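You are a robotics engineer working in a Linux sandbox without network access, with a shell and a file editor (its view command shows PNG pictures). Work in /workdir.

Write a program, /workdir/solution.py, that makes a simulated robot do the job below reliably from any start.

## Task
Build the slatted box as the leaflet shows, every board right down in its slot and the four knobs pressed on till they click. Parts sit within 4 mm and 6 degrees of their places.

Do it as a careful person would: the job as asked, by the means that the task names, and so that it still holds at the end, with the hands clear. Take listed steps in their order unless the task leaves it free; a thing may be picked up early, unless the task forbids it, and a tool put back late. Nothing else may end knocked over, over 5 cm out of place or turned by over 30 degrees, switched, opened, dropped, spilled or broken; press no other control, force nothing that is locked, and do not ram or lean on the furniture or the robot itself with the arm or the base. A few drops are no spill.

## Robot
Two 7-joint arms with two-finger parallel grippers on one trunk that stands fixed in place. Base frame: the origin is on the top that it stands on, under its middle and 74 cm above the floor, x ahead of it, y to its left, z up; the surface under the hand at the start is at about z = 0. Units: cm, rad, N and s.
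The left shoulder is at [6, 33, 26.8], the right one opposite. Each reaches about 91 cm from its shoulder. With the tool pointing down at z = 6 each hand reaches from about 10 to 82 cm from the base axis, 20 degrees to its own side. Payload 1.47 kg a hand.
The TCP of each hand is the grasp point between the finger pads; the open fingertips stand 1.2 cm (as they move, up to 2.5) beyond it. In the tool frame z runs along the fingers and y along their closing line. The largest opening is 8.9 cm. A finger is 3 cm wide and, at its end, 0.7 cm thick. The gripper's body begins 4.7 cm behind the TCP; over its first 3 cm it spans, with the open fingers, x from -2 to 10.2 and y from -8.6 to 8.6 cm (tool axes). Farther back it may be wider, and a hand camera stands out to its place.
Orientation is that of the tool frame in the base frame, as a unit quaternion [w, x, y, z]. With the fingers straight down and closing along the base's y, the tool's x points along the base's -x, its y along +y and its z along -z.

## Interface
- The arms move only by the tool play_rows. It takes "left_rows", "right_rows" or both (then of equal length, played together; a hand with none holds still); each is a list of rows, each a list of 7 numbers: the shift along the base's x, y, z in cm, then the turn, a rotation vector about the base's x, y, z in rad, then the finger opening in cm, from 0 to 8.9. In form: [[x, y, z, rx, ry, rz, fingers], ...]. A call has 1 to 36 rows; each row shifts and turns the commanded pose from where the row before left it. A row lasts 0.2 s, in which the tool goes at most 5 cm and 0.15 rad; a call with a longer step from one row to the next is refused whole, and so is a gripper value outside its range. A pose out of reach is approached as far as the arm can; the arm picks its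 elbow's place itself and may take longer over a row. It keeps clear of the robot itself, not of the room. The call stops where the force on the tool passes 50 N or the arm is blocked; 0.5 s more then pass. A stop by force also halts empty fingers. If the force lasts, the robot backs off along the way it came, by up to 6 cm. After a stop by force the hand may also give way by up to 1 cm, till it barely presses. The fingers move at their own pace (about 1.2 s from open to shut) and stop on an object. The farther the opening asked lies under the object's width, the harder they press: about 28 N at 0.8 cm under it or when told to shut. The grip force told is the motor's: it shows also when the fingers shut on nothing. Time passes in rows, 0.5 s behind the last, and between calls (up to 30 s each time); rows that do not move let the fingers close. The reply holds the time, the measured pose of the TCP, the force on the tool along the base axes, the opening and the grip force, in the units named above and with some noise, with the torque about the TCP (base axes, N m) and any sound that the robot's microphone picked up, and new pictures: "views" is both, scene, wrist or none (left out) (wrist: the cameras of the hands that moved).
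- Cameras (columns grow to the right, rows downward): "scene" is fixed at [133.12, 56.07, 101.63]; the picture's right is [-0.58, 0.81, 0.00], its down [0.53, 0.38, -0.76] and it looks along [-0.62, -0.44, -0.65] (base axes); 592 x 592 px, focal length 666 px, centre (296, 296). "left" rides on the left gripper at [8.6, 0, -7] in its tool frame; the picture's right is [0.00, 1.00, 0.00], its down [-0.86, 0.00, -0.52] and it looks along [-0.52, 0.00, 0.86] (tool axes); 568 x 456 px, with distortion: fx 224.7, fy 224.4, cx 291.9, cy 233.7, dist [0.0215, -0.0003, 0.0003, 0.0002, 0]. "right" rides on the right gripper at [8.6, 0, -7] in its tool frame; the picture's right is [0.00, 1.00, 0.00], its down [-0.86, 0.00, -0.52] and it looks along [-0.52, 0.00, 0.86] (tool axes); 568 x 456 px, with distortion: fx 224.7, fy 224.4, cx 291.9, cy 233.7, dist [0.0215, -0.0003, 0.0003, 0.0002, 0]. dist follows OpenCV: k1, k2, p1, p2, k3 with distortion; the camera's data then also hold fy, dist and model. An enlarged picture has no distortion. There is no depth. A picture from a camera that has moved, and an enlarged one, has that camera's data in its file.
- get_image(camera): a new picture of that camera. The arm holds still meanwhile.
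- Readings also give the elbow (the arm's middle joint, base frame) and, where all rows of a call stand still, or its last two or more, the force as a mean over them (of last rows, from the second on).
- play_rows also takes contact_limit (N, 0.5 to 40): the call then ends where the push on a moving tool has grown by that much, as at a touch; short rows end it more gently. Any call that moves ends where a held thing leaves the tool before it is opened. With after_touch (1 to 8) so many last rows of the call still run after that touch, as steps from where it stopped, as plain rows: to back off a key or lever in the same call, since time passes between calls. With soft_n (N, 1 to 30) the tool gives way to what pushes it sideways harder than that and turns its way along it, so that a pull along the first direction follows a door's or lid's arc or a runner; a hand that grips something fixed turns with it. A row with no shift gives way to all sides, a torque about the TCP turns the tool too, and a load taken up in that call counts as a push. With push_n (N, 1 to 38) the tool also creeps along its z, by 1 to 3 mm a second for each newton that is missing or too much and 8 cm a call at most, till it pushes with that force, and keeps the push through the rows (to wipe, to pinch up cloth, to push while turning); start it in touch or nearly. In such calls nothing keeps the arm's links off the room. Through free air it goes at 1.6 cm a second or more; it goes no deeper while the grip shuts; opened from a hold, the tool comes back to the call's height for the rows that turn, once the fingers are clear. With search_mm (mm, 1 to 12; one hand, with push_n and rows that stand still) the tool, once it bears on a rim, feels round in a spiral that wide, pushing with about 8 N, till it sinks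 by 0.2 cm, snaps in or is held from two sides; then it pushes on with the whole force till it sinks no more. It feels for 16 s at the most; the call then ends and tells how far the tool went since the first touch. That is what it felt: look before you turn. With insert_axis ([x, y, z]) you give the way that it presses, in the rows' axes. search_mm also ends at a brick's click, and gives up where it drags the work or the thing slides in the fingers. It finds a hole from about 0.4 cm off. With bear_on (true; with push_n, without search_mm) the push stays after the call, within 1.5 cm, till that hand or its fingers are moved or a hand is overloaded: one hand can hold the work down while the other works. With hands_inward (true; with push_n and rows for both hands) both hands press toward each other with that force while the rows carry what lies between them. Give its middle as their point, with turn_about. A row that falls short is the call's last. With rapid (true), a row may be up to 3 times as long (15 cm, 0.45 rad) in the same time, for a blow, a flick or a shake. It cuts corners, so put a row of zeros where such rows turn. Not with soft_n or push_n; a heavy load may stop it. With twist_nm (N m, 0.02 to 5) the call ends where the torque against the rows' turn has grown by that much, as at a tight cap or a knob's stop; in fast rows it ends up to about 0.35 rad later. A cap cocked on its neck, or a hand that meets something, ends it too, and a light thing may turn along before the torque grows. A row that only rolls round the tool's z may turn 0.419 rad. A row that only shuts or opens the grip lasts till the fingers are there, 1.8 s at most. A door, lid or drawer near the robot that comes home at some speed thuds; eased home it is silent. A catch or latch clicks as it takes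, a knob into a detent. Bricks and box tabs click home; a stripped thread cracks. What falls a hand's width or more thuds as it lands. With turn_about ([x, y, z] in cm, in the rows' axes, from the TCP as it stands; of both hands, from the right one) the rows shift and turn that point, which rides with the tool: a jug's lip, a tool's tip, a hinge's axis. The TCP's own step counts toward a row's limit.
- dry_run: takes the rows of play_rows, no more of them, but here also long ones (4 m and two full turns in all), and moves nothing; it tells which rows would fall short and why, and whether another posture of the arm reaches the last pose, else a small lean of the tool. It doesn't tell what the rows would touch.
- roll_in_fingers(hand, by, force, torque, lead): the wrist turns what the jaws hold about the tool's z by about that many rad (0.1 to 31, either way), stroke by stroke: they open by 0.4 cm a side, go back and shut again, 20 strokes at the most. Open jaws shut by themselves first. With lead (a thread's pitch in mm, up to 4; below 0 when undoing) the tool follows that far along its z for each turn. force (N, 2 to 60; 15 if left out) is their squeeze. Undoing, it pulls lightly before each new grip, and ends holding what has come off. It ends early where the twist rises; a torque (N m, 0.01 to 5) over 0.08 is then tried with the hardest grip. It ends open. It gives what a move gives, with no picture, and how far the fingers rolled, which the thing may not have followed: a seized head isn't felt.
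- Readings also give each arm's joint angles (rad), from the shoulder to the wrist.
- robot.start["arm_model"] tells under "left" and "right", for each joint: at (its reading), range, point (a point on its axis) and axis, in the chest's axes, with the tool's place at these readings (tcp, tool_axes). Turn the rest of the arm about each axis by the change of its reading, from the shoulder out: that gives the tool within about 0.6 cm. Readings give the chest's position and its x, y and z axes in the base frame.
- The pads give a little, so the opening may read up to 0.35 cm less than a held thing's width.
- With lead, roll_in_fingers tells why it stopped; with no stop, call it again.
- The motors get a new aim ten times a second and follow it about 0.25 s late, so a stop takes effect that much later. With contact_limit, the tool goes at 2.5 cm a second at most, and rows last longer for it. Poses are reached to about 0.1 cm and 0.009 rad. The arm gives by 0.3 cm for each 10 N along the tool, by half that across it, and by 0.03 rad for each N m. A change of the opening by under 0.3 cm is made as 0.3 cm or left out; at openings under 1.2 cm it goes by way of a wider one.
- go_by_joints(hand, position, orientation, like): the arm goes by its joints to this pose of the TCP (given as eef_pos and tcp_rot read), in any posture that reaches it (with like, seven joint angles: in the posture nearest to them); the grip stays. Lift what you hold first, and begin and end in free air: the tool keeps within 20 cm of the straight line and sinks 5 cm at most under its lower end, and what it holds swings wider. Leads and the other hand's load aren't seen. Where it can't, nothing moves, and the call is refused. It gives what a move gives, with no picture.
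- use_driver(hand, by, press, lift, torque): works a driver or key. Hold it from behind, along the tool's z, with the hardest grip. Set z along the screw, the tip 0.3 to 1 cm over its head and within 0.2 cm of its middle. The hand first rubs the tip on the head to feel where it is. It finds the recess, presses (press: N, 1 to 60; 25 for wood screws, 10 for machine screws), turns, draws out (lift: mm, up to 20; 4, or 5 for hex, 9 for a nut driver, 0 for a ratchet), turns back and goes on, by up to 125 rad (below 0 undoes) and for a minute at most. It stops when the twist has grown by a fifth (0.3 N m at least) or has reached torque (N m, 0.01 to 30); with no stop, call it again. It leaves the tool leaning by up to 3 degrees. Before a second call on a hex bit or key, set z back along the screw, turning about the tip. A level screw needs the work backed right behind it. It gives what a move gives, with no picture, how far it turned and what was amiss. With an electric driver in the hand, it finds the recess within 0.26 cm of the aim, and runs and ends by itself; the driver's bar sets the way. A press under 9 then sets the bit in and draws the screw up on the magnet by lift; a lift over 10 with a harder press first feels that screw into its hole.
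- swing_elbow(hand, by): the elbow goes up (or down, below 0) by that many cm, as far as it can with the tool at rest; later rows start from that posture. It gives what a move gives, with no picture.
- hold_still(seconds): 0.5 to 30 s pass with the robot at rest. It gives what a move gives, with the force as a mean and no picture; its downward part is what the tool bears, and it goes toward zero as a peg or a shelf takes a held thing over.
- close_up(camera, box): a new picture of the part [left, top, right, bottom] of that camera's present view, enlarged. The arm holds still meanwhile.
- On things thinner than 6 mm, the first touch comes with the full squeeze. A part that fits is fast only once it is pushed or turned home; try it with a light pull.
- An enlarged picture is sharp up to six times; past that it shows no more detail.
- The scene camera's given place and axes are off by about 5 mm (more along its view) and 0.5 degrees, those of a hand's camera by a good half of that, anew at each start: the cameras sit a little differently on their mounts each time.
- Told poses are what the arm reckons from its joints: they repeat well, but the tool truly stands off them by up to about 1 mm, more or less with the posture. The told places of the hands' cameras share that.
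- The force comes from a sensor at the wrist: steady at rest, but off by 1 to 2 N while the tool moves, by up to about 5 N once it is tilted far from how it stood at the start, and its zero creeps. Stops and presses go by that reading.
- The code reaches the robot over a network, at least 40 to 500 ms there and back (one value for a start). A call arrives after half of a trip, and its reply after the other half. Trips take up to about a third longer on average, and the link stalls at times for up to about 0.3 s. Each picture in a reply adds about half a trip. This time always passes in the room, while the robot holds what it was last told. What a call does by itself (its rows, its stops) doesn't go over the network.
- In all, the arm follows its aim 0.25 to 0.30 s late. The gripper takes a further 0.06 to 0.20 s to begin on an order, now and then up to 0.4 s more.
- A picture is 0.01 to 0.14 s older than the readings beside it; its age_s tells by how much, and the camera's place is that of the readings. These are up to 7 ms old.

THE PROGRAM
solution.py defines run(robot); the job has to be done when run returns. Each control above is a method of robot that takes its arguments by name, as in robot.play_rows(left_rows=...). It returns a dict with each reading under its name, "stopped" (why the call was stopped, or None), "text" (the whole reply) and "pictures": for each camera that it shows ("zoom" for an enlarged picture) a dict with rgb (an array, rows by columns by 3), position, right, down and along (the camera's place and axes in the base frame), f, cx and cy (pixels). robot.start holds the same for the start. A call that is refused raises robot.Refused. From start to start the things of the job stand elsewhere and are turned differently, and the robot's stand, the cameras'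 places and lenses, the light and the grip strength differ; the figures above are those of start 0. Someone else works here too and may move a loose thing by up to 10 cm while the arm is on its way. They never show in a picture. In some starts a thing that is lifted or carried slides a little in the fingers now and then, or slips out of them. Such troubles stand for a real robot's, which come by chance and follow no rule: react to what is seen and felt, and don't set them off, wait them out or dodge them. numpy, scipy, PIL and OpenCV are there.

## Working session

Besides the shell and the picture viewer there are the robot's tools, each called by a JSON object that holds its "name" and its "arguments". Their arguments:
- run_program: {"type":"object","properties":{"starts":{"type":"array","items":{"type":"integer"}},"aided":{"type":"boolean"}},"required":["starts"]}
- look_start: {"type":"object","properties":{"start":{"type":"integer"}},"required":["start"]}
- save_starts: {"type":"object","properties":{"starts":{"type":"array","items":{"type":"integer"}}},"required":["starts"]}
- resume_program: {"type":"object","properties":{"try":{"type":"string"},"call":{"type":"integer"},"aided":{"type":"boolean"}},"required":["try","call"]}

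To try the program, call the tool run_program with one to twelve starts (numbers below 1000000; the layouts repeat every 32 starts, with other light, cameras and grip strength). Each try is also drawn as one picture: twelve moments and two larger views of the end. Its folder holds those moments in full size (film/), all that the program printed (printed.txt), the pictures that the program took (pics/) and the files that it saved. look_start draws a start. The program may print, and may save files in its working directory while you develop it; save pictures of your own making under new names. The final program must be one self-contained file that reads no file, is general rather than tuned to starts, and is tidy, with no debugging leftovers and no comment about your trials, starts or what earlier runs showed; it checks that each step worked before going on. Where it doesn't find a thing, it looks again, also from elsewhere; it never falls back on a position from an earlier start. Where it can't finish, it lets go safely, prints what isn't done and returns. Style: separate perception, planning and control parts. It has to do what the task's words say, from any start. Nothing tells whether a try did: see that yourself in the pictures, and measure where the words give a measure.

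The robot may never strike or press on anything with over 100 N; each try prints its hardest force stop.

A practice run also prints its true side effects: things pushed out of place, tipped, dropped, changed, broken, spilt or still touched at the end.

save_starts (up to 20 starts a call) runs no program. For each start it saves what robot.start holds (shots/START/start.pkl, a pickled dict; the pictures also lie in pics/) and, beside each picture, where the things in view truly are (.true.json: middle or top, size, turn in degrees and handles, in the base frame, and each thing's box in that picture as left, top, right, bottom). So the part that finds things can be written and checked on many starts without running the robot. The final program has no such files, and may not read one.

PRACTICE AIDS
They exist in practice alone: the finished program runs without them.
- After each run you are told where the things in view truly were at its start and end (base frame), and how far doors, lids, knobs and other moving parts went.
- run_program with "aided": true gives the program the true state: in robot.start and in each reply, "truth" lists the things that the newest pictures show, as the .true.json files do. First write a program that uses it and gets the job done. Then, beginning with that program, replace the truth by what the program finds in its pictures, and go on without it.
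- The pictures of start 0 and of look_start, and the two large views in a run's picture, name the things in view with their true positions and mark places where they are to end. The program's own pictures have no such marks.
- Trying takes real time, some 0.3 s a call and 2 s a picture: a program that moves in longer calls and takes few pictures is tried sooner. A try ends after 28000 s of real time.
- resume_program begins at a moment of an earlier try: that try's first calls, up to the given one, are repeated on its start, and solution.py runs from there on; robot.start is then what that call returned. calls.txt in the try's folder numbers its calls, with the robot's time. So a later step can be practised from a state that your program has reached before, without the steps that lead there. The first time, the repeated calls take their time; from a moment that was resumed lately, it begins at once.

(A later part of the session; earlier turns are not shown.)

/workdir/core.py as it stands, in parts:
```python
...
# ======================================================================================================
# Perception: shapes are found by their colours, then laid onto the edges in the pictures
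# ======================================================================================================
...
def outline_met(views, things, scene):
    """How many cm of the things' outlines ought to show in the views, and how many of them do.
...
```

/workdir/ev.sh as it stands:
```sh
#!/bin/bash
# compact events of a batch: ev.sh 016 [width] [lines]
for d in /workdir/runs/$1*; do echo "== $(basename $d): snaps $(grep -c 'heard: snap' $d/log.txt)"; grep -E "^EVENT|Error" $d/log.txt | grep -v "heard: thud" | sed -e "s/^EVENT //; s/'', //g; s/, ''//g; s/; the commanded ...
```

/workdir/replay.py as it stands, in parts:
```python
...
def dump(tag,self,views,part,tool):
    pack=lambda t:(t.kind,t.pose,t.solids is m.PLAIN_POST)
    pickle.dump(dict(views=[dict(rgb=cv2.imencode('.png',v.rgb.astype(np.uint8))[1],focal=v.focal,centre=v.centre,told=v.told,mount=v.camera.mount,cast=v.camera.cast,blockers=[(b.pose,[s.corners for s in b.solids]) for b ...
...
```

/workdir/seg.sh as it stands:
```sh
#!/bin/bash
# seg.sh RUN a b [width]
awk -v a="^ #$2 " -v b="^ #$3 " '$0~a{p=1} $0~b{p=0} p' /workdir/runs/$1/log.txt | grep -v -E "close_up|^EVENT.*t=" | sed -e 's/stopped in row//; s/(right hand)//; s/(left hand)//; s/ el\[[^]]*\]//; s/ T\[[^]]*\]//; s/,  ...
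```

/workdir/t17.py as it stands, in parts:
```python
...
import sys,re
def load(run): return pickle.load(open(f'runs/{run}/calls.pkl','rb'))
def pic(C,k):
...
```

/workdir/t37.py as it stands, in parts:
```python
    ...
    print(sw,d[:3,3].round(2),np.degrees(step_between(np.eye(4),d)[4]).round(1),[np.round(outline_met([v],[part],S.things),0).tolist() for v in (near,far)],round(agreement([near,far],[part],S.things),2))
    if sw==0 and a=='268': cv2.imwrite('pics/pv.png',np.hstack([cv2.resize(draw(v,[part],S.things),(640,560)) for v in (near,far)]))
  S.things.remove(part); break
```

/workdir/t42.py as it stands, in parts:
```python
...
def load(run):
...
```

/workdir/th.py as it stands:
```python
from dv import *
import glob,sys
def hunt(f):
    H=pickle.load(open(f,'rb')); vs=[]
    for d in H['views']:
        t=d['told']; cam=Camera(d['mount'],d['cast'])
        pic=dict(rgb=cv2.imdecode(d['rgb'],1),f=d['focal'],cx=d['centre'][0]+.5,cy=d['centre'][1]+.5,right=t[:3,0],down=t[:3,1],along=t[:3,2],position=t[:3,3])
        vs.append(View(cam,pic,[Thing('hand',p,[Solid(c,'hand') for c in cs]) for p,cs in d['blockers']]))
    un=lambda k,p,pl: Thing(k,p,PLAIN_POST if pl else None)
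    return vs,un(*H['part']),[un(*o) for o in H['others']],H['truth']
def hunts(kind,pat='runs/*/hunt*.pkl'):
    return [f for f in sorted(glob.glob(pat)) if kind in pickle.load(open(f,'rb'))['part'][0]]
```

```bash
cd /workdir && ./ev.sh 032_start182 130 400 | tr ';' '\n' | sed -n '/DROP knob/,$p' | head -75 | tr '\n' ';'
```

```text
DROP knob [37.0,-22.0,10.0];#358 ff knob -> True [38.1,-21.8,1.2] lean 0  E [0.14,0.08,-0.05];#369 ff knob -> True [38.2,-21.8,1.2] lean 0  E [0.15,0.11,-0.05];#402 t=891 [43.5,-34.08,17.91] (right hand): the held thing left the tool;#411 ff knob -> True [38.0,-50.9,1.5] lean 104  E [-0.13,0.1,-0.19];#419 ff knob -> True [38.2,-50.7,1.4] lean 113  E [-0.11,-0.13,-0.08];righting right lean 113 grasp tilt -38 world tilt 38 -> [37.0,-18.0,1.0] lean 37 cost 14.8;#433 t=958 [44.12,-18.0,12.16] (right hand): the held thing left the tool;#441 ff knob -> True [41.1,-27.1,1.2] lean 177  E [0.07,-0.05,0.02];#450 ff knob -> True [41.2,-27.2,1.2] lean 178  E [0.05,0.16,0.03];righting left lean 178 grasp tilt -31 world tilt 38 -> [45.0,25.0,2.0] lean 112 cost 41.9;#483 ff knob -> True [43.4,23.7,1.5] lean 113  E [-0.1,0.04,-0.17];#491 ff knob -> True [43.4,23.7,1.4] lean 114  E [-0.05,0.05,-0.18];righting right lean 114 grasp tilt -38 world tilt 38 -> [37.0,-18.0,1.0] lean 39 cost 14.8;#499 refit [knob] -> False;#511 ff knob -> True [43.4,23.7,1.4] lean 117  E [-0.05,0.08,-0.13];#519 ff knob -> True [43.4,23.7,1.4] lean 114  E [-0.06,0.06,-0.18];righting right lean 114 grasp tilt -38 world tilt 38 -> [37.0,-18.0,1.0] lean 38 cost 14.7;#526 refit [knob] -> False;#538 ff knob -> True [43.4,23.7,1.5] lean 112  E [-0.1,0.06,-0.17];#546 ff knob -> True [43.4,23.7,1.4] lean 114  E [-0.06,0.04,-0.18];righting right lean 114 grasp tilt -38 world tilt 38 -> [37.0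,-18.0,1.0] lean 38 cost 14.8;#553 refit [knob] -> False;#565 ff knob -> True [43.4,23.7,1.5] lean 112  E [-0.11,0.02,-0.14];#573 ff knob -> True [43.4,23.7,1.4] lean 114  E [-0.07,0.05,-0.17];righting right lean 114 grasp tilt -38 world tilt 38 -> [37.0,-18.0,1.0] lean 38 cost 14.8;#580 refit [knob] -> False;#592 ff knob -> True [43.4,23.7,1.5] lean 113  E [-0.1,0.06,-0.16];#600 ff knob -> True [43.4,23.8,1.4] lean 115  E [-0.07,0.03,-0.17];righting right lean 115 grasp tilt -38 world tilt 38 -> [37.0,-18.0,1.0] lean 39 cost 14.8;#607 refit [knob] -> False;#620 ff knob -> True [43.4,23.7,1.4] lean 118  E [-0.04,0.07,-0.14];#628 ff knob -> True [43.4,23.7,1.4] lean 114  E [-0.06,0.04,-0.17];righting right lean 114 grasp tilt -38 world tilt 38 -> [37.0,-18.0,1.0] lean 38 cost 14.8;#635 refit [knob] -> False;#647 ff knob -> True [43.4,23.7,1.5] lean 113  E [-0.1,0.05,-0.16];#655 ff knob -> True [43.4,23.7,1.4] lean 114  E [-0.07,0.04,-0.16];righting right lean 114 grasp tilt -38 world tilt 38 -> [37.0,-18.0,1.0] lean 39 cost 14.8;#662 refit [knob] -> False;#674 ff knob -> True [43.4,23.7,1.4] lean 118  E [-0.05,0.07,-0.13];#682 ff knob -> True [43.4,23.7,1.4] lean 114  E [-0.05,0.07,-0.18];righting right lean 114 grasp tilt -38 world tilt 38 -> [37.0,-18.0,1.0] lean 38 cost 14.8;#689 refit [knob] -> False;#701 ff knob -> True [43.4,23.7,1.4] lean 120  E [-0.02,0.07,-0.11];#709 ff knob -> True [43.4,23.7,1.4] lean 115  E [-0.05,0.05,-0.17];righting right lean 115 grasp tilt -38 world tilt 38 -> [37.0,-18.0,1.0] lean 39 cost 14.8;#716 refit [knob] -> False;#728 ff knob -> True [43.4,23.7,1.4] lean 117  E [-0.03,0.09,-0.13];#737 ff knob -> True [43.4,23.7,1.4] lean 114  E [-0.07,0.06,-0.16];righting right lean 114 grasp tilt -38 world tilt 38 -> [37.0,-18.0,1.0] lean 38 cost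 14.7;#744 refit [knob] -> False;#757 ff knob -> True [43.4,23.7,1.4] lean 119  E [-0.04,0.06,-0.12];#765 ff knob -> True [43.4,23.7,1.4] lean 114  E [-0.06,0.05,-0.17];righting right lean 114 grasp tilt -38 world tilt 38 -> [37.0,-18.0,1.0] lean 38 cost 14.8;#772 refit [knob] -> False;#785 ff knob -> True [43.4,23.7,1.4] lean 122  E [-0.02,0.07,-0.08];#794 ff knob -> True [43.4,23.7,1.4] lean 114  E [-0.06,0.06,-0.17];righting right lean 114 grasp tilt -38 world tilt 38 -> [37.0,-18.0,1.0] lean 38 cost 14.8;#801 refit [knob] -> False;#813 ff knob -> True [43.4,23.7,1.5] lean 112  E [-0.1,0.07,-0.16];#821 ff knob -> True [43.4,23.7,1.4] lean 114  E [-0.05,0.06,-0.17];righting right lean 114 grasp tilt -38 world tilt 38 -> [37.0,-18.0,1.0] lean 38 cost 14.8;#828 refit [knob] -> False;#841 ff knob -> True [43.4,23.7,1.4] lean 117  E [-0.05,0.08,-0.13];#849 ff knob -> True [43.4,23.7,1.4] lean 114  E [-0.06,0.07,-0.18];righting right lean 114 grasp tilt -38 world tilt 38 -> [37.0,-18.0,1.0] lean 38 cost 14.7;#856 refit [knob] -> False;#868 ff knob -> True [43.4,23.8,1.5] lean 113  E [-0.09,0.01,-0.19];#876 ff knob -> True [43.4,23.7,1.4] lean 114  E [-0.07,0.06,-0.16];righting right lean 114 grasp tilt -38 world tilt 38 -> [37.0,-18.0,1.0] lean 38 cost 14.7;#883 refit [knob] -> False;#896 ff knob -> True [43.4,23.7,1.4] lean 117  E [-0.03,0.09,-0.14];#904 ff knob -> True [43.4,23.7,1.4] lean 115  E [-0.06,0.04,-0.17];righting right lean 115 grasp tilt -38 world tilt 38 -> [37.0,-18.0,1.0] lean 39 cost 14.9;#911 refit [knob] -> False;
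```

```bash
cd /workdir && cat > pq.py <<'E'
# pictures of hook runs: pq.py RUN:call,call,... RUN:a-b [w]
import pickle,sys,cv2,numpy as np
ims=[]; w=400
for a in sys.argv[1:]:
    if ':' not in a: w=int(a); continue
    run,ks=a.split(':'); st,C=pickle.load(open(f'runs/{run}/calls.pkl','rb'))
    for k in ks.split(','):
        lo,hi=(k.split('-')*2)[:2]
        for n in range(int(lo),int(hi)+1):
            ps=list(C[n-1][2].get('pictures',{}).values())
            if ps:
                im=cv2.imdecode(ps[0]['rgb'],1)[:,:,::-1]; im=cv2.resize(im,(w,int(w*.8)),interpolation=cv2.INTER_AREA); cv2.putText(im,str(n),(5,20),0,.6,(0,0,255),2); ims.append(im)
n=min(1300//w,len(ims))
while len(ims)%n: ims.append(ims[0]*0)
cv2.imwrite('pics/pv.png',np.vstack([np.hstack(ims[i:i+n]) for i in range(0,len(ims),n)]))
E
python pq.py 320 032_start187:57-64,78-109
```

```text
(no output)
```

View /workdir/pics/pv.png

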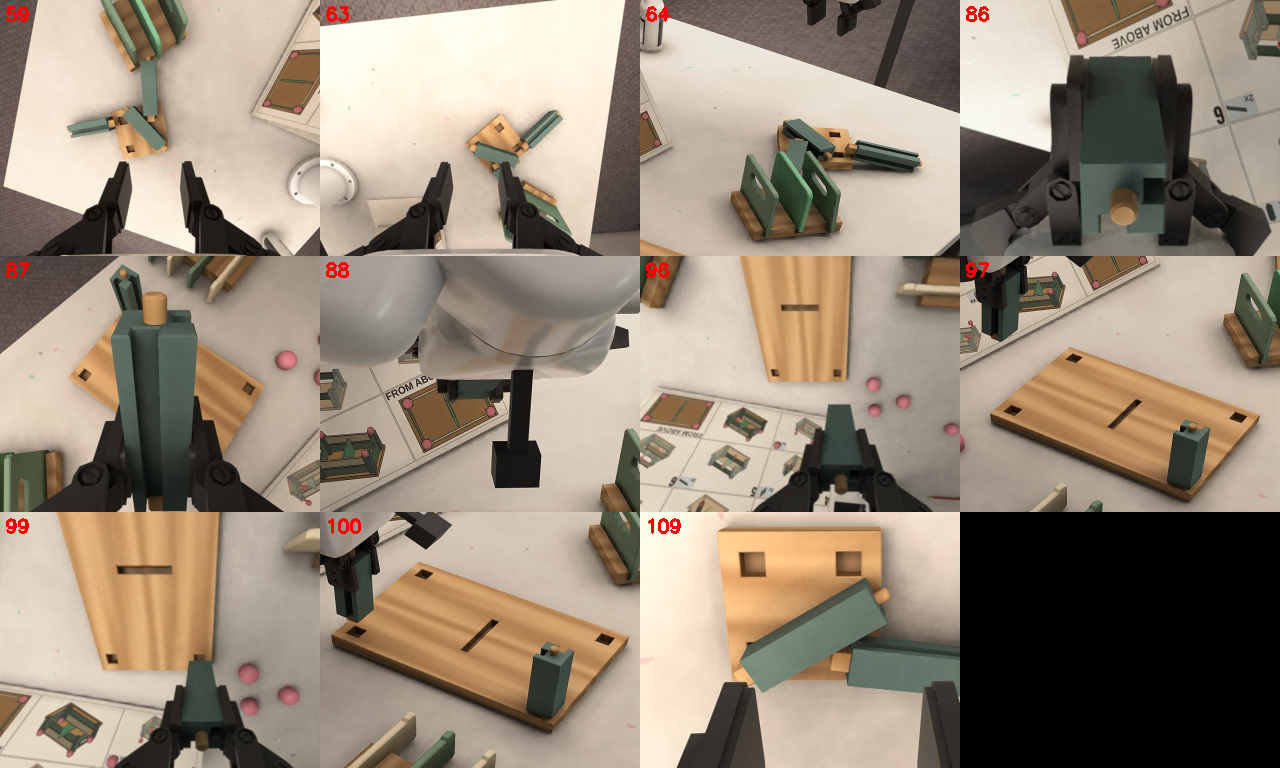

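```bash
cd /workdir && python pq.py 320 032_start188:181,182-188,210-214 032_start185:314-320 032_start182:497-499
```

```text
(no output)
```

View /workdir/pics/pv.png

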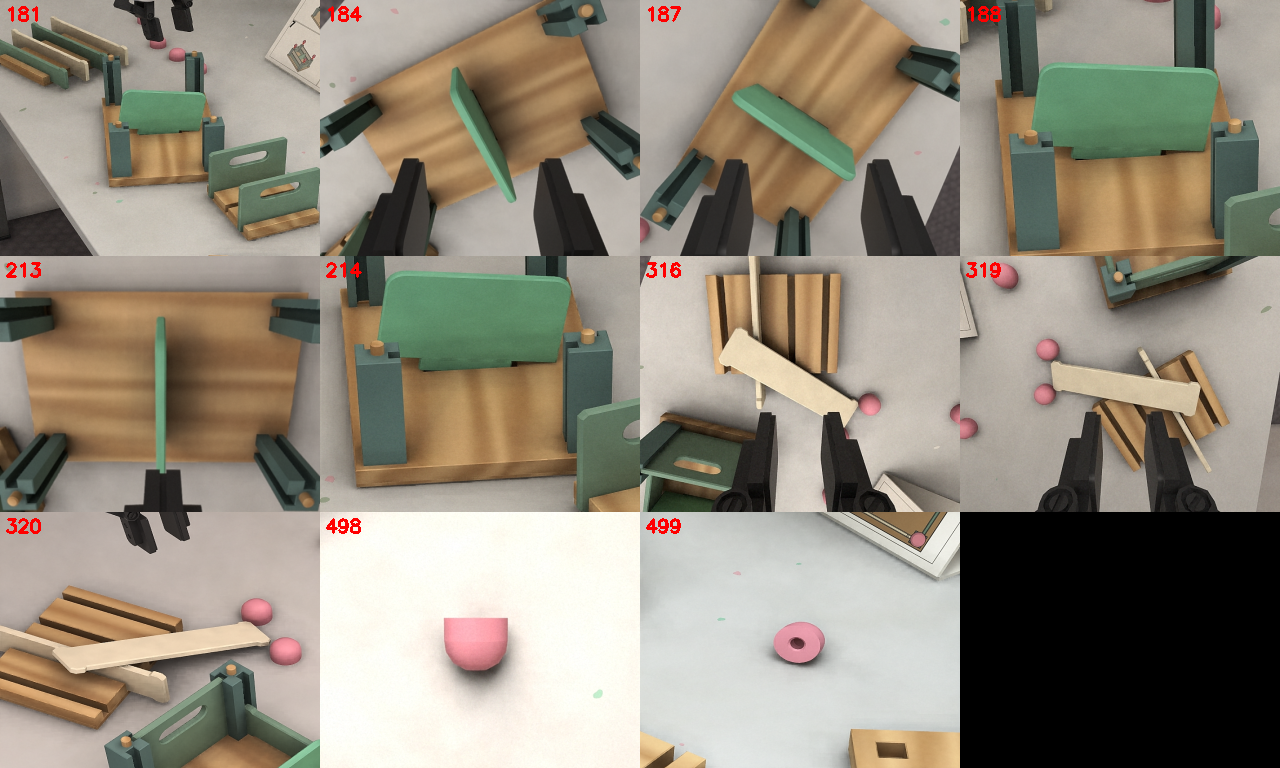

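```bash
cd /workdir && sed -n '1,/^class Scene/p' src/c_perception.py
```

```text
# ======================================================================================================
# Perception: shapes are found by their colours, then laid onto the edges in the pictures
# ======================================================================================================

# The hue of each paint as (log R/G, log B/G), with the table taken as white.
HUES = {"plain": (0.0, 0.0), "wood": (0.21, -0.32), "teal": (-0.22, -0.05), "sage": (-0.20, -0.18),
        "mint": (-0.41, -0.27), "cream": (0.06, -0.15), "pink": (0.43, 0.11)}
PAINTS = set(HUES) - {"plain"}
EDGE_STEP = 4.0               # pixels between the points at which an outline is checked

# How far a pose may be off, as three shifts (cm) and three turns (rad) in its own axes.
ON_TABLE = (2.0, 2.0, 0.08, 0.003, 0.003, 0.2)
ON_MOUNT = (0.3, 0.3, 0.3, 0.006, 0.006, 0.006)
IN_SLOT = (0.25, 0.08, 0.05, 0.015, 0.004, 0.015)
ALONG_SLOT = (1.0, 0.02, 0.02, 0.002, 0.002, 0.002)
IN_HAND = (0.2, 0.04, 0.4, 0.004, 0.05, 0.004)
LET_GO = (0.1, 0.1, 0.4, 0.01, 0.015, 0.01)
FALLEN = (0.7, 0.7, 0.7, 0.15, 0.15, 0.15)
AS_FOUND = (0.2, 0.2, 0.2, 0.02, 0.02, 0.02)
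FLAT = (2.0, 2.0, 0.02, 0.001, 0.001, 0.2)
FIXED = (1e-6,) * 6
SWINGS = (0, -10, 10, -22, 22, -36, 36, -50, 50, -65, 65, -80, 80)    # of a part about the line of the fingers
SWELL = 0.02                  # by which all edges in a picture may show too far out or in


@dataclass
class Camera:
    """What has been learnt about a camera: how it truly sits on its mount, and its colour cast."""
    mount: np.ndarray
    cast: np.ndarray | None = None


class View:
    """An undistorted picture and where it was taken from; `blockers` stand in front of the lens."""

    def __init__(self, camera, picture, blockers=()):
        self.camera, self.blockers = camera, list(blockers)
        self.rgb = picture["rgb"].astype(np.float32)
        self.focal = picture["f"]
        self.centre = np.array([picture["cx"], picture["cy"]]) - 0.5
        self.told = np.eye(4)
        self.told[:3] = np.column_stack([picture[key] for key in ("right", "down", "along", "position")])

    @property
    def pose(self):
        return self.told @ self.camera.mount

    def project(self, points):
        """The pixels and the depths of points."""
        local = apply(inverse(self.pose), points)
        return self.centre + self.focal * local[..., :2] / np.maximum(local[..., 2:], 0.1), local[..., 2]

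    def rays(self, pixels):
        rays = np.column_stack([(pixels - self.centre) / self.focal, np.ones(len(pixels))]) @ self.pose[:3, :3].T
        return rays / np.linalg.norm(rays, axis=1)[:, None]

    def contains(self, pixels, margin=4):
        return ((pixels > margin) & (pixels < np.array(self.rgb.shape[1::-1]) - margin)).all(-1)

    def trace(self, pixels, scene):
        """For each pixel the distance, the thing and the colour that ought to show there."""
        rays = self.rays(pixels)
        distance = np.full(len(rays), np.inf)
        owner, colour = np.full(len(rays), None), np.full(len(rays), "plain", object)
        for thing in [*scene, *self.blockers]:
            into = inverse(thing.pose)
            origin, local_rays = apply(into, self.pose[:3, 3]), rays @ into[:3, :3].T
            for solid in thing.solids:
                entry = solid.entry(origin, local_rays)
                nearer = entry < distance
                distance[nearer], owner[nearer], colour[nearer] = entry[nearer], thing, solid.colour
        return distance, owner, colour

    def mask_without(self, things):
        """Zero where these things show, one elsewhere."""
        mask = np.ones(self.rgb.shape[:2], np.float32)
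        for thing in things:
            for solid in thing.solids:
                pixels, depth = self.project(apply(thing.pose, solid.skin))
                if (depth > 1).sum() > 2:
                    cv2.fillConvexPoly(mask, cv2.convexHull(pixels[depth > 1].astype(np.int32)), 0)
        return cv2.erode(mask, np.ones((5, 5)))

    @cached_property
    def hue(self):
        level = np.log(cv2.GaussianBlur(self.rgb, (0, 0), 0.9) + 4)
        hue = level[..., [0, 2]] - level[..., [1]]
        if self.camera.cast is None:
            table = self.project(np.mgrid[40:70, -45:45, 0:1].reshape(3, -1).T)[0]
            table = table[self.contains(table)][None]
            brightness = sample(level[..., 1], table)[0]
            self.camera.cast = np.median(sample(hue, table)[0][brightness > np.percentile(brightness, 30)], axis=0)
        return hue - self.camera.cast

    @cached_property
    def likeness(self):
        """For each paint, how likely each pixel is to show it."""
        odds = {paint: (1 + (hue_gap(self.hue, paint) / 0.11) ** 2) ** -4 for paint in HUES}
        total = sum(odds.values()) + 1e-4
        return {paint: (value / total).astype(np.float32) for paint, value in odds.items()}


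def hue_gap(hues, paint):
    """How far hues lie from a paint's, which deepens in the shade."""
    pure = np.array(HUES[paint], np.float32)
    shade = np.clip(hues @ pure / (pure @ pure + 1e-9), 0.85, 1.5)
    return np.linalg.norm(hues - shade[..., None] * pure, axis=-1)


def sample(image, pixels):
    return cv2.remap(np.ascontiguousarray(image), pixels.astype(np.float32), None, cv2.INTER_LINEAR,
                     borderMode=cv2.BORDER_REPLICATE)


def walk_round(view, ring):
    """Points at even steps of pixels round a closed line, and its outward normals in the picture."""
    pixels, depth = view.project(ring)
    sides = np.roll(pixels, -1, 0) - pixels
    lengths = np.linalg.norm(sides, axis=1) + 1e-9
    ends = np.cumsum(lengths)
    stations = np.arange(EDGE_STEP / 2, ends[-1], EDGE_STEP)
    side = np.searchsorted(ends, stations)
    share = 1 - (ends[side] - stations) / lengths[side]
    after = (side + 1) % len(ring)
    share = share * depth[side] / (share * depth[side] + (1 - share) * depth[after])
    points = ring[side] + share[:, None] * (ring[after] - ring[side])
    sense = np.sign(cv2.contourArea(pixels.astype(np.float32), oriented=True))
    return points, sense * np.column_stack([sides[side, 1], -sides[side, 0]]) / lengths[side, None]


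@dataclass
class Edge:
    """A stretch of a thing's outline in a view."""
    points: np.ndarray
    normals: np.ndarray       # outward, in the picture
    paint: str
    backdrop: np.ndarray | None     # the hues beyond it; None round a hole in the paint


def outline(view, thing, scene):
    """The edges of a thing that ought to show in a view."""
    loops = []
    for solid in thing.solids:
        corners = apply(thing.pose, solid.corners)
        pixels, depth = view.project(corners)
        if solid.colour in PAINTS and depth.min() > 1:
            hull = cv2.convexHull(pixels.astype(np.float32), returnPoints=False)[:, 0]
            loops.append((corners[hull], solid.colour, False))
    for rim in HOLES.get(thing.kind, []) if loops else []:
        rim = apply(thing.pose, rim)
        if unit(np.cross(rim[1] - rim[0], rim[2] - rim[1])) @ unit(view.pose[:3, 3] - rim[0]) > 0.25:
            loops.append((rim, thing.solids[0].colour, True))
    for ring, paint, is_hole in loops:
        points, normals = walk_round(view, ring)
        inside = view.contains(view.project(points)[0], margin=6)
        points, normals = points[inside], normals[inside]
        if len(points):
            pixels = view.project(points)[0]
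            traced = view.trace(np.vstack([pixels - 1.5 * normals, pixels + 3 * normals]), scene)
            (_, beyond), (owner, neighbour), (within, without) = (np.split(values, 2) for values in traced)
            if is_hole:
                shows = (owner == thing) & (neighbour == thing)
            else:
                shows = (owner == thing) & (within == paint) & (without != paint) & (without != "hand")
                shows &= beyond > np.linalg.norm(points - view.pose[:3, 3], axis=1) - 1.0
            if shows.any():
                backdrop = np.array([HUES.get(colour, HUES["plain"]) for colour in without[shows]])
                yield Edge(points[shows], normals[shows], paint, None if is_hole else backdrop)


def find_edge(view, edge, reach):
    """Where, within `reach` along the normals, the paint really ends: the pixels, and whether it does."""
    pixels, depth = view.project(edge.points)
    span = np.clip(reach * view.focal / depth, 2.5, 60)[:, None]
    steps = np.arange(-int(span.max()) - 6, int(span.max()) + 7)
    lines = pixels[:, None] + steps[None, :, None] * edge.normals[:, None]
    profile = sample(view.rgb, lines)
    slope = gaussian_filter1d(profile, 0.9, axis=1, order=1)
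    contrast = np.linalg.norm(slope, axis=2) / (gaussian_filter1d(profile.mean(2), 2.0, axis=1) + 40)
    gap = hue_gap(sample(view.hue, lines), edge.paint)
    if edge.backdrop is None:
        ending = np.roll(1 - gap / 0.3, -3, axis=1) * (slope.sum(2) > 0)
    else:
        match = np.maximum(1 - gap / (hue_gap(edge.backdrop, edge.paint)[:, None] + 0.02), 0)
        match = gaussian_filter1d(match, 0.8, axis=1)
        ending = np.roll(match, 3, axis=1) - np.roll(match, -3, axis=1)
    peaks = (contrast >= np.roll(contrast, 1, axis=1)) & (contrast >= np.roll(contrast, -1, axis=1))
    usable = peaks & (np.abs(steps) <= span) & (ending > 0.25) & (contrast > 0.025) & view.contains(lines)
    merit = np.where(usable, ending * np.sqrt(contrast) / (1 + (steps / span) ** 2), 0)
    rows, best = np.arange(len(pixels)), np.clip(merit.argmax(1), 1, len(steps) - 2)
    before, at, after = (contrast[rows, best + k] for k in (-1, 0, 1))
    exact = steps[best] + np.clip(0.5 * (before - after) / np.minimum(before - 2 * at + after, -1e-9), -0.5, 0.5)
    return pixels + exact[:, None] * edge.normals, merit.max(1) > 0


def fit(views, things, scene, spread, reach=1.0, pivot=None, calibrate=False):
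    """Moves things as one body, about the pivot or the first of them, till their outlines meet the edges.

    With `calibrate` the views' camera is moved on its mount as well.
    """
    start = (things[0].pose if pivot is None else pivot).copy()
    relative = [inverse(start) @ thing.pose for thing in things]
    camera = views[0].camera
    mount, body, state = camera.mount, start, np.zeros(12 + len(views))
    stiffness = np.r_[spread, ON_MOUNT if calibrate else FIXED, [SWELL] * len(views)] ** -2.0
    for span in np.geomspace(reach, 0.12, 3 + int(3 * reach)):
        matches = []
        for view, thing in itertools.product(views, things):
            for edge in outline(view, thing, scene):
                targets, found = find_edge(view, edge, span)
                matches.append((view, apply(inverse(body), edge.points[found]), edge.normals[found], targets[found]))
        for _ in range(4):
            curvature, gradient = np.diag(stiffness), stiffness * state
            for view, points, normals, targets in matches:
                into_view = inverse(view.pose) @ body
                local = apply(into_view, points)
                pixel = local[:, 2] / view.focal
                swell = np.tile([other is view for other in views], (len(points), 1))
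                miss = (normals * (view.centre + local[:, :2] / pixel[:, None] - targets)).sum(1) * pixel
                miss += swell @ state[12:]
                pull = np.column_stack([normals, -(normals * local[:, :2]).sum(1) / local[:, 2]])
                own_pull = pull @ into_view[:3, :3]
                slopes = np.hstack([own_pull, np.cross(points, own_pull), -pull, -np.cross(local, pull), swell])
                weights = 2 * pixel / (0.025 ** 2 + (0.3 * pixel) ** 2)
                weights /= (1 + (miss / (span / 3 + pixel / 2)) ** 2) ** 2
                curvature = curvature + slopes.T @ (weights[:, None] * slopes)
                gradient = gradient + slopes.T @ (weights * miss)
            state = state - np.linalg.solve(curvature, gradient)
            body = start @ small_motion(state[:6])
            if calibrate:
                camera.mount = mount @ small_motion(state[6:12])
        for thing, place in zip(things, relative):
            thing.pose = body @ place


def outline_met(views, things, scene):
    """How many cm of the things' outlines ought to show in the views, and how many of them do.

    An edge isn't missed where the picture is overexposed.
    """
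    due = met = 0.0
    for view, thing in itertools.product(views, things):
        for edge in outline(view, thing, scene):
            pixels, depth = view.project(edge.points)
            found = find_edge(view, edge, 0.12)[1]
            glaring = sample(view.rgb, (pixels - 2 * edge.normals)[None])[0].max(1) > 248
            due += EDGE_STEP * depth[found | ~glaring].sum() / view.focal
            met += EDGE_STEP * depth[found].sum() / view.focal
    return due, met


def agreement(views, things, scene):
    """The share of the things' outlines that the views bear out; zero if too little of them shows."""
    due, met = outline_met(views, things, scene)
    return met / due if due > 2.0 else 0.0


def best_coloured(views, part, poses, others, lead=0.0):
    """That of the poses of a part which the colours in the views bear out best; the first has a lead in square cm."""
    guesses, scores = [Thing(part.kind, pose, part.solids) for pose in poses], np.zeros(len(poses))
    scores[0] = lead
    for view in views:
        pixels = 3 * np.argwhere(view.mask_without(guesses)[::3, ::3].T == 0)
        area = (3 * view.project(part.middle)[1] / view.focal) ** 2
        distance, _, backdrop = view.trace(pixels, others)
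        for k, guess in enumerate(guesses):
            nearest, _, colours = view.trace(pixels, [guess])
            colours = np.where(nearest < distance, colours, backdrop)
            for colour in set(colours):
                likeness = view.likeness[{"tenon": "wood", "hand": "plain"}.get(colour, colour)]
                scores[k] += area * likeness.T[tuple(pixels[colours == colour].T)].sum()
    return poses[scores.argmax()]


def likely_poses(views, things, others, count):
    """The poses on the table of the first thing at which the things, as one body, best match their colours.

    Colours that the others account for are left out.
    """
    cell, margin = 0.5, 60
    grid = np.mgrid[15:85:cell, -70:70:cell].transpose(1, 2, 0)
    marks = [(point, solid.colour) for thing in things for solid in thing.solids if solid.colour in PAINTS
             for point in apply(inverse(things[0].pose) @ thing.pose, solid.marks)]
    marks = [marks[i] for i in np.random.default_rng(0).permutation(len(marks))[:200]]
    masks = [view.mask_without([*others, *view.blockers]) for view in views]

    @lru_cache(None)
    def layer(height, paint):
        total, seen = 0.06, 0.3
        for view, mask in zip(views, masks):
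            pixels, depth = view.project(np.dstack([grid, np.full(grid.shape[:2], height)]))
            shows = view.contains(pixels) * (depth > 1) * sample(mask, pixels)
            painted = 0.7 * view.likeness[paint] + 0.3 * (1 - view.likeness["plain"])
            total, seen = total + shows * sample(painted, pixels), seen + shows
        return np.pad((total / seen).astype(np.float32), margin)

    yaws = [0] if things[0].kind == "knob" else range(0, 360, 5)
    scores = np.zeros((len(yaws), *grid.shape[:2]), np.float32)
    for score, yaw in zip(scores, yaws):
        for (x, y, z), (_, colour) in zip(apply(frame(yaw=yaw), [point for point, _ in marks]), marks):
            i, j = margin + round(x / cell), margin + round(y / cell)
            score += layer(round(2 * z) / 2, colour)[i:i + grid.shape[0], j:j + grid.shape[1]]
    poses = []
    for _ in range(count):
        k, i, j = np.unravel_index(scores.argmax(), scores.shape)
        poses.append(frame([*grid[i, j], 0], yaws[k]))
        like = np.abs(wrap(np.array(yaws) - yaws[k])) < 25
        scores[like, max(i - 5, 0):i + 6, max(j - 5, 0):j + 6] = 0
    return poses


def paint_evidence(view, points, paint, others):
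    """How much a view speaks for a paint at points, or against it; zero where other things hide or explain it."""
    pixels = np.dstack(np.meshgrid(*(np.arange(0, size, 2) for size in view.rgb.shape[1::-1])))
    distance, owner, colour = view.trace(pixels.reshape(-1, 2), others)
    distance[(colour == paint) | [thing is not None and thing.kind == "leaflet" for thing in owner]] = 0
    telling = cv2.erode(np.minimum(distance, 1000).reshape(pixels.shape[:2]), np.ones((3, 3)))
    pixels, depth = view.project(points)
    shows = view.contains(pixels) & (depth > 1)
    shows &= np.linalg.norm(points - view.pose[:3, 3], axis=-1) < sample(telling, pixels / 2) + 0.5
    return shows * (sample(view.likeness[paint], pixels) - 0.4)


def likely_falls(views, part, others, count):
    """The poses, however turned, at which a part best fills the space where the views show its paint."""
    cell, low, shape = 0.5, np.array([10, -75, -0.25]), np.array([160, 300, 32])
    cells = low + cell * np.moveaxis(np.indices(shape), 0, -1)
    paint, middle = part.solids[0].colour, np.array([0, 0, part.height / 2])
    evidence = sum(paint_evidence(view, cells.reshape(shape[0], -1, 3), paint, others) for view in views)
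    evidence = evidence.reshape(shape)
    evidence[..., 0] = -1
    rng, swarm = np.random.default_rng(0), 400
    marks = rng.permutation(np.vstack([solid.marks for solid in part.solids if solid.colour == paint]))[:120] - middle

    def merit_of(middles, turns):
        points = middles[:, None] + marks @ turns.as_matrix().transpose(0, 2, 1)
        indices = np.clip(np.round((points - low) / cell).astype(int), 0, shape - 1)
        return evidence[tuple(indices.T)].mean(0)

    weights = np.maximum(evidence, 0).ravel() ** 4 + 1e-12
    middles = rng.choice(cells.reshape(-1, 3), swarm, p=weights / weights.sum())
    turns = Rotation.from_quat(rng.normal(size=(swarm, 4)))
    merits = merit_of(middles, turns)
    for boldness in np.geomspace(1, 0.03, 400):
        tried = (middles + rng.normal(0, 2.0 * boldness, (swarm, 3)),
                 Rotation.from_rotvec(rng.normal(0, 0.6 * boldness, (swarm, 3))) * turns)
        gains = merit_of(*tried) - merits
        better = gains > 0
        middles[better], turns[better], merits[better] = tried[0][better], tried[1][better], (merits + gains)[better]
    poses = []
    for best in np.argsort(-merits):
        pose = small_motion(np.r_[middles[best], turns[best].as_rotvec()]) @ frame(-middle)
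        if len(poses) < count and not any(is_near(pose @ frame(yaw=turn), other, 2.0, 25)
                                          for other in poses for turn in FITTING_TURNS[part.kind]):
            poses.append(pose)
    return poses


def knob_lies(knob, pose):
    """The ways in which a knob may lie about at this pose; they differ mainly in where its socket shows."""
    middle = np.array([0, 0, knob.height / 2])
    return [frame(apply(pose, middle), yaw, lean) @ frame(-middle)
            for lean, yaws in ((0, 1), (105, 9), (155, 4)) for yaw in np.arange(yaws) * 360 / yaws]


def carry_along(things, pose):
    """Moves things as one body so that the first comes to the pose."""
    motion = pose @ inverse(things[0].pose)
    for thing in things:
        thing.pose = motion @ thing.pose


def ranked(views, things, others, poses, spread):
    """Fits things as one body from each of these poses of the first: (agreement, fitted pose), best first."""
    before, scene, results = things[0].pose, [*things, *others], []
    for pose in poses:
        carry_along(things, pose)
        fit(views, things, scene, spread, reach=1.5)
        due, met = outline_met(views, things, scene)
        results.append((2 * met - due, met / max(due, 5.0), things[0].pose))
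    carry_along(things, before)
    return [result[1:] for result in sorted(results, key=lambda result: -result[0])]


def locate(views, things, others, count=4):
    """Looks for things that stand together anywhere on the table: (agreement, pose of the first), best first."""
    return ranked(views, things, others, likely_poses(views, things, others, count), ON_TABLE)


def rest_on_table(part):
    lowest = part.corners()[:, 2].min()
    if lowest < 0.3:
        part.pose = shifted(part.pose, (0, 0, -lowest))


def best_lie(views, part, others, poses):
    """Fits a fallen part from each of these poses: (agreement, pose) of the best that neither floats nor is sunk."""
    for share, pose in ranked(views, [part], others, poses, FALLEN):
        lying = Thing(part.kind, pose)
        rest_on_table(lying)
        if -0.62 < min(lying.corners()[:, 2].min(), gap_between(lying, others)) < 1.2:
            return share, lying.pose
    return 0.0, poses[0]


def tell_ends_apart(views, part, others):
    """Turns a post end over end if its pin shows where its tenon was thought to be."""
    if part.kind == "post":
        flipped = part.pose @ frame((0, 0, POST_TENON + POST_TOP), roll=180)
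        part.pose = best_coloured(views, part, [part.pose, flipped], others, lead=0.2)


def groove_turn(view, post, scene):
    """By how much a post has to be turned for its grooves to be where they show; None if that isn't plain."""
    def shade(xs, ys):
        spots = apply(post.pose, [(x, y, POST_TOP) for x in xs for y in ys])
        pixels = view.project(spots)[0]
        shows = view.contains(pixels) & (view.trace(pixels, [t for t in scene if t is not post])[0]
                                         > np.linalg.norm(spots - view.pose[:3, 3], axis=1))
        return np.log(sample(view.rgb, pixels[None])[0] + 4) if shows.all() else None

    deep, across = np.linspace(0.8, 1.15, 3), np.linspace(-0.55, 0.0, 4)
    corners = shade((-1.1, -0.95, 0.95, 1.1), (-1.1, -0.95, 0.95, 1.1))
    merits = {}
    for turn, (sx, sy) in {0: (1, 1), 90: (-1, 1), 180: (-1, -1), -90: (1, -1)}.items():
        grooves = [shade(sx * deep, sy * across), shade(sx * across, sy * deep)]
        if corners is None or any(groove is None for groove in grooves):
            return None
        merits[turn] = min(np.median(np.linalg.norm(groove - np.median(corners, axis=0), axis=1)) for groove in grooves)
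    best, second = sorted(merits, key=merits.get, reverse=True)[:2]
    return best if merits[best] > 1.5 * merits[second] + 0.05 else None


def flattened(pose):
    return frame((*pose[:2, 3], 0), yaw_of(pose))


class Scene:
```

```bash
cd /workdir && grep -n "def _ff" -B2 -A22 hook.py; ./seg.sh 032_start182 492 500 200 | tail -12; ./seg.sh 032_start185 313 321 330 | grep -E "ranked|EVENT"
```

```text
79-    _log('EVENT rescue', t and '%s %s rims %s tilt %.0f roll %.0f grasp %s -> %s %s cost %.1f' % (t.side, t.part.kind, t.grasp.by_rims, tilt_of(t.part.pose @ frame(yaw=t.pick_turn) @ t.grasp.pose), roll_of(t.part.pose @ frame(yaw=t.pick_turn) @ t.grasp.pose), _r(t.grasp.pose[:3, 3], 1), t.second_grasp and (_r(t.second_grasp.pose[:3, 3], 1), round(tilt_of(t.second_grasp.pose))), _r(t.seat.pose[:3, 3], 0), t.cost), '%.0fs' % (_time.process_time() - t0))
80-    return t
81:def _ff(self, views, part, share):
82-    pack = lambda t: (t.kind, t.pose, t.solids is PLAIN_POST)
83-    _pk.dump(dict(views=[dict(rgb=cv2.imencode('.png', v.rgb.astype(np.uint8))[1], focal=v.focal, centre=v.centre, told=v.told, mount=v.camera.mount, cast=v.camera.cast, blockers=[(b.pose, [s.corners for s in b.solids]) for b in v.blockers]) for v in views], others=[pack(t) for t in self.things if t is not part], part=pack(part), truth=_STATE['truth']), open('hunt%03d.pkl' % _STATE['n'], 'wb'))
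84-    t0 = _time.process_time(); r = _ff0(self, views, part, share)
85-    _log('EVENT #%d find_fallen %s -> %s %s lean %.0f %s %.0fs' % (_STATE['n'], part.kind, r, _r(part.middle, 1), lean_of(part.pose), _err(part), _time.process_time() - t0)); return r
86-Scene.find_fallen = _ff
87-_wrap(Scene, 'find_seated', lambda r: r)
88-_wrap(Scene, 'refit', lambda r: not r)
89-_wrap(Builder, 'seize', lambda r: not r)
90-_wrap(Builder, "shows_seated")
91-_uf0 = Arm.regain_posture
92-def _uf(self, **k):
93-    _log("EVENT regain", self.joints); _uf0(self, **k); _log("EVENT regained", self.joints)
94-Arm.regain_posture = _uf
95-_righting0, _dragging0 = laying_down, dragging
96-def laying_down(things, knob):
97-    t = _righting0(things, knob)
98-    _log('EVENT righting', t and '%s lean %.0f grasp tilt %d world tilt %.0f -> %s lean %.0f cost %.1f' % (t.side, lean_of(knob.pose), t.grasp.tilt, tilt_of(knob.pose @ t.grasp.pose), _r(t.seat.pose[:3, 3], 0), lean_of(t.seat.pose), t.cost)); return t
99-def dragging(things, part):
100-    w = _dragging0(things, part)
101-    _log('EVENT dragging', part.kind, w and (w[0], _r(w[1][:3, 3], 1), round(tilt_of(w[1])), _r(w[2], 1))); return w
102-_lower0 = Builder.lower
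103-def _lower(self, arm, seat, goal, limit):
 #492 l 11x[-8.6,24.23,7.02] g4.5  -> [35.98,49.99,32.05] F[-0.2,0.7,2.4] op 4.43/0 
 #493 l 1x[0.0,0.0,0.0] g0.0 {'hand': 'left','by': 30} -> [36.0,49.97,32.02] F[-0.2,0.5,2.2] op 4.43/0 left hand out of reach,approached as far as the arm can: row 1
 #494 r 12x[-1.62,33.74,-7.01] g4.5  -> [34.32,-16.2,24.96] F[0.1,0.5,-0.5] op 4.47/0 
 #495 r 1x[0.0,0.0,0.0] g0.0 {'hand': 'right','by': 30} -> [34.31,-16.23,24.95] F[0.1,0.9,-0.4] op 4.47/0 right hand out of reach,approached as far as the arm can: row 1
 #496 r 12x[-1.59,33.77,-6.95] g4.5  -> [32.81,17.64,18.04] F[-0.3,0.7,-0.6] op 4.47/0 
 #497 r 1x[0.0,0.0,0.0] g0.0 {'hand': 'right','by': 30} -> [32.8,17.61,18.03] F[-0.3,0.8,-0.7] op 4.47/0 right hand out of reach,approached as far as the arm can: row 1
   fit knob(1) mv [0.27,-0.04,0.2] rot [-0.84,-0.16,0.03] met 18/21=0.87 at [44.32,24.16,1.58] -13.5 ERR [0.22,0.02,0.02] yaw 0.0 tilt 112/114.0 [[8.0,5.0],[12.0,12.0]]
EVENT #499 refit ['','knob'] -> False
EVENT #313 misfit ['','cream slat'] -> inf
   ranked [(0.93,[51.5,-21.3,3.5],[0.0,1.0,0.2]),(0.92,[51.5,-21.3,3.5],[-0.0,-1.0,-0.2]),(0.92,[51.5,-21.3,3.5],[-0.0,-1.0,-0.2]),(0.92,[51.5,-21.3,3.5],[0.0,1.0,0.2])]
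EVENT #313 find_fallen cream slat -> True [51.5,-21.2,4.4] lean 62  ERR [-0.38,0.66,0.37] yaw 2.5 tilt 101/62.1 3s
   ranked [(0.93,[51.5,-21.3,3.5],[0.0,1.0,0.2]),(0.93,[51.5,-21.3,3.5],[-0.0,-1.0,-0.2]),(0.93,[51.5,-21.3,3.5],[-0.1,-1.0,-0.2]),(0.93,[51.5,-21.3,3.5],[0.1,1.0,0.2])]
EVENT #320 find_fallen cream slat -> False [51.5,-21.2,4.4] lean 62  ERR [-0.38,0.66,0.37] yaw 2.5 tilt 101/62.1 4s
```

```bash
cd /workdir && grep -n "def _err" -A22 hook.py | head -40; ls runs/*/hunt*.pkl | wc -l
cat > t55.py <<'E'
from th import *
N={'post':'corner post','green slat':'side slat','cream slat':'side slat','end board':'end board','divider':'divider board','knob':'post knob'}
import re,collections
fs=[]
for d in sorted(glob.glob('runs/0[23]*_start*')):
    h=sorted(glob.glob(d+'/hunt*.pkl'),key=lambda f:int(re.findall(r'hunt(\d+)',f)[0])); last=-99
    for f in h:
        n=int(re.findall(r'hunt(\d+)',f)[0])
        if n-last>25: fs.append(f)
        last=n
k=int(sys.argv[1]); fs=fs[k::2]; out=[]
for f in fs:
    try: vs,part,others,truth=hunt(f)
    except Exception as e: print(f,e); continue
    if not truth: continue
    T=truth if isinstance(truth,list) else list(truth.values())
    for t in others:
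        if t.kind not in N: continue
        due,met=outline_met(vs,[t],others)
        c=[np.array(x['centre']) for x in T if x['name'].startswith(N[t.kind])]
        d=min([np.linalg.norm(x-t.middle) for x in c]+[99])
        out.append((f,t.kind,due,met/max(due,1e-6),d,t.middle))
pickle.dump(out,open(f't55_{k}.pkl','wb'))
E
python - <<'E'
import pickle
H=pickle.load(open('/workdir/runs/032_start187/hunt064.pkl','rb')); t=H['truth']; print(type(t), len(t)); print(t[0] if isinstance(t,list) else list(t.items())[0])
E
```

```text
9:def _err(t):
10-    c = [q for q in _STATE['truth'] if q['name'] == _NAMES.get(t.kind)]
11-    if not c: return ''
12-    mid = apply(t.pose, (0, 0, _HT[t.kind] / 2))
13-    q = min(c, key=lambda q: np.linalg.norm(np.array(q['centre']) - mid))
14-    e = (mid - q['centre']) @ t.pose[:3, :3]
15-    return ' ERR(own axes) %s yaw %.1f tilt %s/%.1f' % (_r(e), wrap(2 * (yaw_of(t.pose) - q['yaw'])) / 2 if t.kind != 'knob' else 0, q['tilt'], lean_of(t.pose))
16-class _Spy:
17-    def __init__(s, robot): s._r = robot; s.start = robot.start; s.Refused = robot.Refused
18-    def __getattr__(s, name):
19-        f = getattr(s._r, name)
20-        def call(**kw):
21-            rep = f(**kw); _STATE['n'] += 1
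22-            if rep.get('pictures') and 'truth' in rep: _STATE['truth'] = rep['truth'] + (_STATE['truth'] if kw.get('camera') == 'scene' else [])
23-            keep = dict(rep); keep['pictures'] = {k: dict(v, rgb=cv2.imencode('.png', v['rgb'])[1]) for k, v in rep.get('pictures', {}).items()}
24-            _CALLS.append((name, kw, keep))
25-            if 'truth' in rep and rep.get('pictures'):
26-                for q in rep['truth']:
27-                    if q['tilt'] > 12 and q['name'] != 'leaflet' and not _STATE.get('drops'): _log('TILTED #%d' % _STATE['n'], q['name'], q['centre'], q['yaw'], q['tilt'])
28-            side = 'left' if 'left_rows' in kw or kw.get('hand') == 'left' else 'right'
29-            if side + '_eef_pos' in rep:
30-                rows = np.array(kw.get(side + '_rows', [[0] * 7]))
31-                extra = [l for l in rep['text'].split('\n') if not l.startswith(('t:', 'left_', 'right_', 'chest', 'left joints', 'right joints', 'truth', 'TRUTH'))]
961
<class 'list'> 32
{'name': 'mortised floor board', 'centre': [52.2, -4.6, 0.9], 'size': [25.0, 16.0, 1.8], 'yaw': 10.0, 'tilt': 0, 'foot_top_z': [0.0, 1.8]}
```

```bash
cd /workdir && (timeout 560 python t55.py 0 > o1.txt 2>&1 & timeout 560 python t55.py 1 > o2.txt 2>&1; wait); tail -2 o1.txt o2.txt; python - <<'E'
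import pickle,numpy as np
O=sum((pickle.load(open(f'/workdir/t55_{k}.pkl','rb')) for k in (0,1)),[])
print(len(O),len({o[0] for o in O}))
for kind in ('post','divider','end board','green slat','cream slat','knob'):
    a=[o for o in O if o[1]==kind and o[2]>10 and o[4]<0.7]
    print(kind,len(a),np.percentile([o[3] for o in a],[0,1,5,50]).round(2))
print('low share, in place:'); [print(o[0][5:],o[1],round(o[2]),round(o[3],2),round(o[4],1),o[5].round(0)) for o in O if o[2]>6 and o[3]<0.35 and o[4]<0.7]
print('displaced:'); [print(o[0][5:],o[1],round(o[2]),round(o[3],2),round(o[4],1),o[5].round(0)) for o in O if o[2]>6 and o[4]>=1.0]
E
```

```text
2610 187
post 523 [0.03 0.21 0.46 0.89]
divider 141 [0.32 0.37 0.48 0.91]
end board 299 [0.11 0.2  0.41 0.87]
green slat 230 [0.04 0.2  0.58 0.9 ]
cream slat 250 [0.12 0.16 0.54 0.91]
knob 317 [0.49 0.52 0.75 1.  ]
low share, in place:
020_start67/hunt356.pkl post 17 0.25 0.1 [66.  2.  6.]
021_start14/hunt609.pkl divider 72 0.32 0.6 [51. 31.  5.]
022_start78/hunt150.pkl post 7 0.28 0.1 [69.  8.  6.]
022_start79/hunt338.pkl post 26 0.25 0.1 [58.  5.  6.]
022_start79/hunt443.pkl post 15 0.32 0.2 [58.  5.  6.]
022_start82/hunt401.pkl post 63 0.34 0.2 [45. -8.  6.]
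022_start87/hunt139.pkl end board 143 0.27 0.5 [56. 13.  5.]
024_start144/hunt805.pkl post 17 0.12 0.1 [61.  2.  6.]
024_start144/hunt805.pkl end board 26 0.21 0.1 [38.  5.  6.]
024_start146/hunt145.pkl end board 120 0.21 0.1 [64. 10.  5.]
024_start146/hunt145.pkl end board 58 0.2 0.1 [61. 18.  5.]
024_start146/hunt145.pkl cream slat 24 0.13 0.1 [ 53. -45.   3.]
024_start146/hunt145.pkl green slat 21 0.17 0.1 [ 57. -44.   3.]
024_start146/hunt145.pkl cream slat 16 0.19 0.1 [ 61. -42.   3.]
024_start146/hunt145.pkl knob 9 0.25 0.7 [ 31. -26.   1.]
025_start153/hunt340.pkl green slat 15 0.16 0.2 [61.  4.  4.]
029_start178/hunt413.pkl cream slat 20 0.12 0.2 [ 58. -18.   9.]
029_start200/hunt333.pkl end board 12 0.24 0.1 [52. -7.  6.]
029_start206/hunt375.pkl post 66 0.27 0.2 [49.  2.  6.]
032_start182/hunt358.pkl end board 47 0.25 0.2 [57. 10.  6.]
032_start183/hunt157.pkl post 100 0.33 0.1 [41.  7.  6.]
032_start184/hunt487.pkl post 28 0.32 0.1 [ 66. -10.   6.]
032_start186/hunt360.pkl end board 26 0.27 0.2 [ 64. -20.   6.]
032_start190/hunt809.pkl post 43 0.27 0.1 [65. -5.  6.]
021_start14/hunt777.pkl post 8 0.19 0.1 [56. 51.  7.]
021_start14/hunt777.pkl post 22 0.2 0.1 [55. 45.  7.]
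021_start20/hunt573.pkl end board 6 0.0 0.5 [61. 18.  5.]
022_start77/hunt338.pkl post 25 0.25 0.1 [61.  1.  6.]
022_start81/hunt349.pkl post 7 0.34 0.1 [60.  9.  6.]
022_start84/hunt054.pkl end board 35 0.25 0.4 [61. 18.  6.]
024_start144/hunt562.pkl post 17 0.1 0.1 [61.  2.  6.]
024_start144/hunt562.pkl end board 26 0.27 0.1 [38.  5.  6.]
024_start146/hunt313.pkl cream slat 19 0.28 0.0 [ 53. -45.   3.]
024_start146/hunt313.pkl knob 10 0.2 0.7 [ 31. -26.   1.]
024_start151/hunt143.pkl end board 140 0.12 0.4 [56. 13.  5.]
025_start154/hunt453.pkl end board 7 0.34 0.0 [ 64. -20.   6.]
029_start178/hunt137.pkl end board 68 0.13 0.5 [64. 10.  5.]
029_start179/hunt266.pkl post 13 0.26 0.1 [50. -2.  6.]
029_start181/hunt373.pkl post 71 0.16 0.2 [61.  1.  6.]
029_start181/hunt373.pkl post 13 0.03 0.2 [60. 13.  6.]
029_start205/hunt135.pkl end board 82 0.11 0.3 [58. 11.  5.]
032_start182/hunt193.pkl post 47 0.29 0.1 [41. -7.  6.]
032_start182/hunt411.pkl post 7 0.34 0.1 [51. 13.  6.]
032_start182/hunt411.pkl cream slat 24 0.28 0.1 [57. -3.  9.]
032_start182/hunt411.pkl green slat 13 0.04 0.1 [57. -3.  4.]
032_start182/hunt411.pkl cream slat 23 0.12 0.1 [46.  3.  9.]
032_start190/hunt408.pkl post 19 0.17 0.1 [65. -5.  6.]
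032_start210/hunt146.pkl green slat 21 0.29 0.4 [ 57. -43.   3.]
displaced:
020_start69/hunt056.pkl green slat 115 0.76 1.7 [ 56. -40.   3.]
021_start11/hunt703.pkl knob 18 0.45 1.2 [ 45. -37.   1.]
021_start11/hunt854.pkl knob 24 0.45 1.2 [ 45. -37.   1.]
021_start5/hunt296.pkl green slat 35 0.03 73.3 [56. 34.  5.]
021_start5/hunt441.pkl green slat 26 0.07 73.3 [56. 34.  5.]
032_start185/hunt313.pkl knob 29 0.14 1.6 [ 42. -18.   1.]
032_start187/hunt064.pkl post 106 0.03 6.0 [53. 38.  7.]
032_start187/hunt064.pkl post 95 0.1 4.5 [48. 35.  7.]
021_start11/hunt773.pkl knob 17 0.45 1.2 [ 45. -37.   1.]
021_start5/hunt381.pkl green slat 47 0.07 73.3 [56. 34.  5.]tail: option used in invalid context -- 2
```

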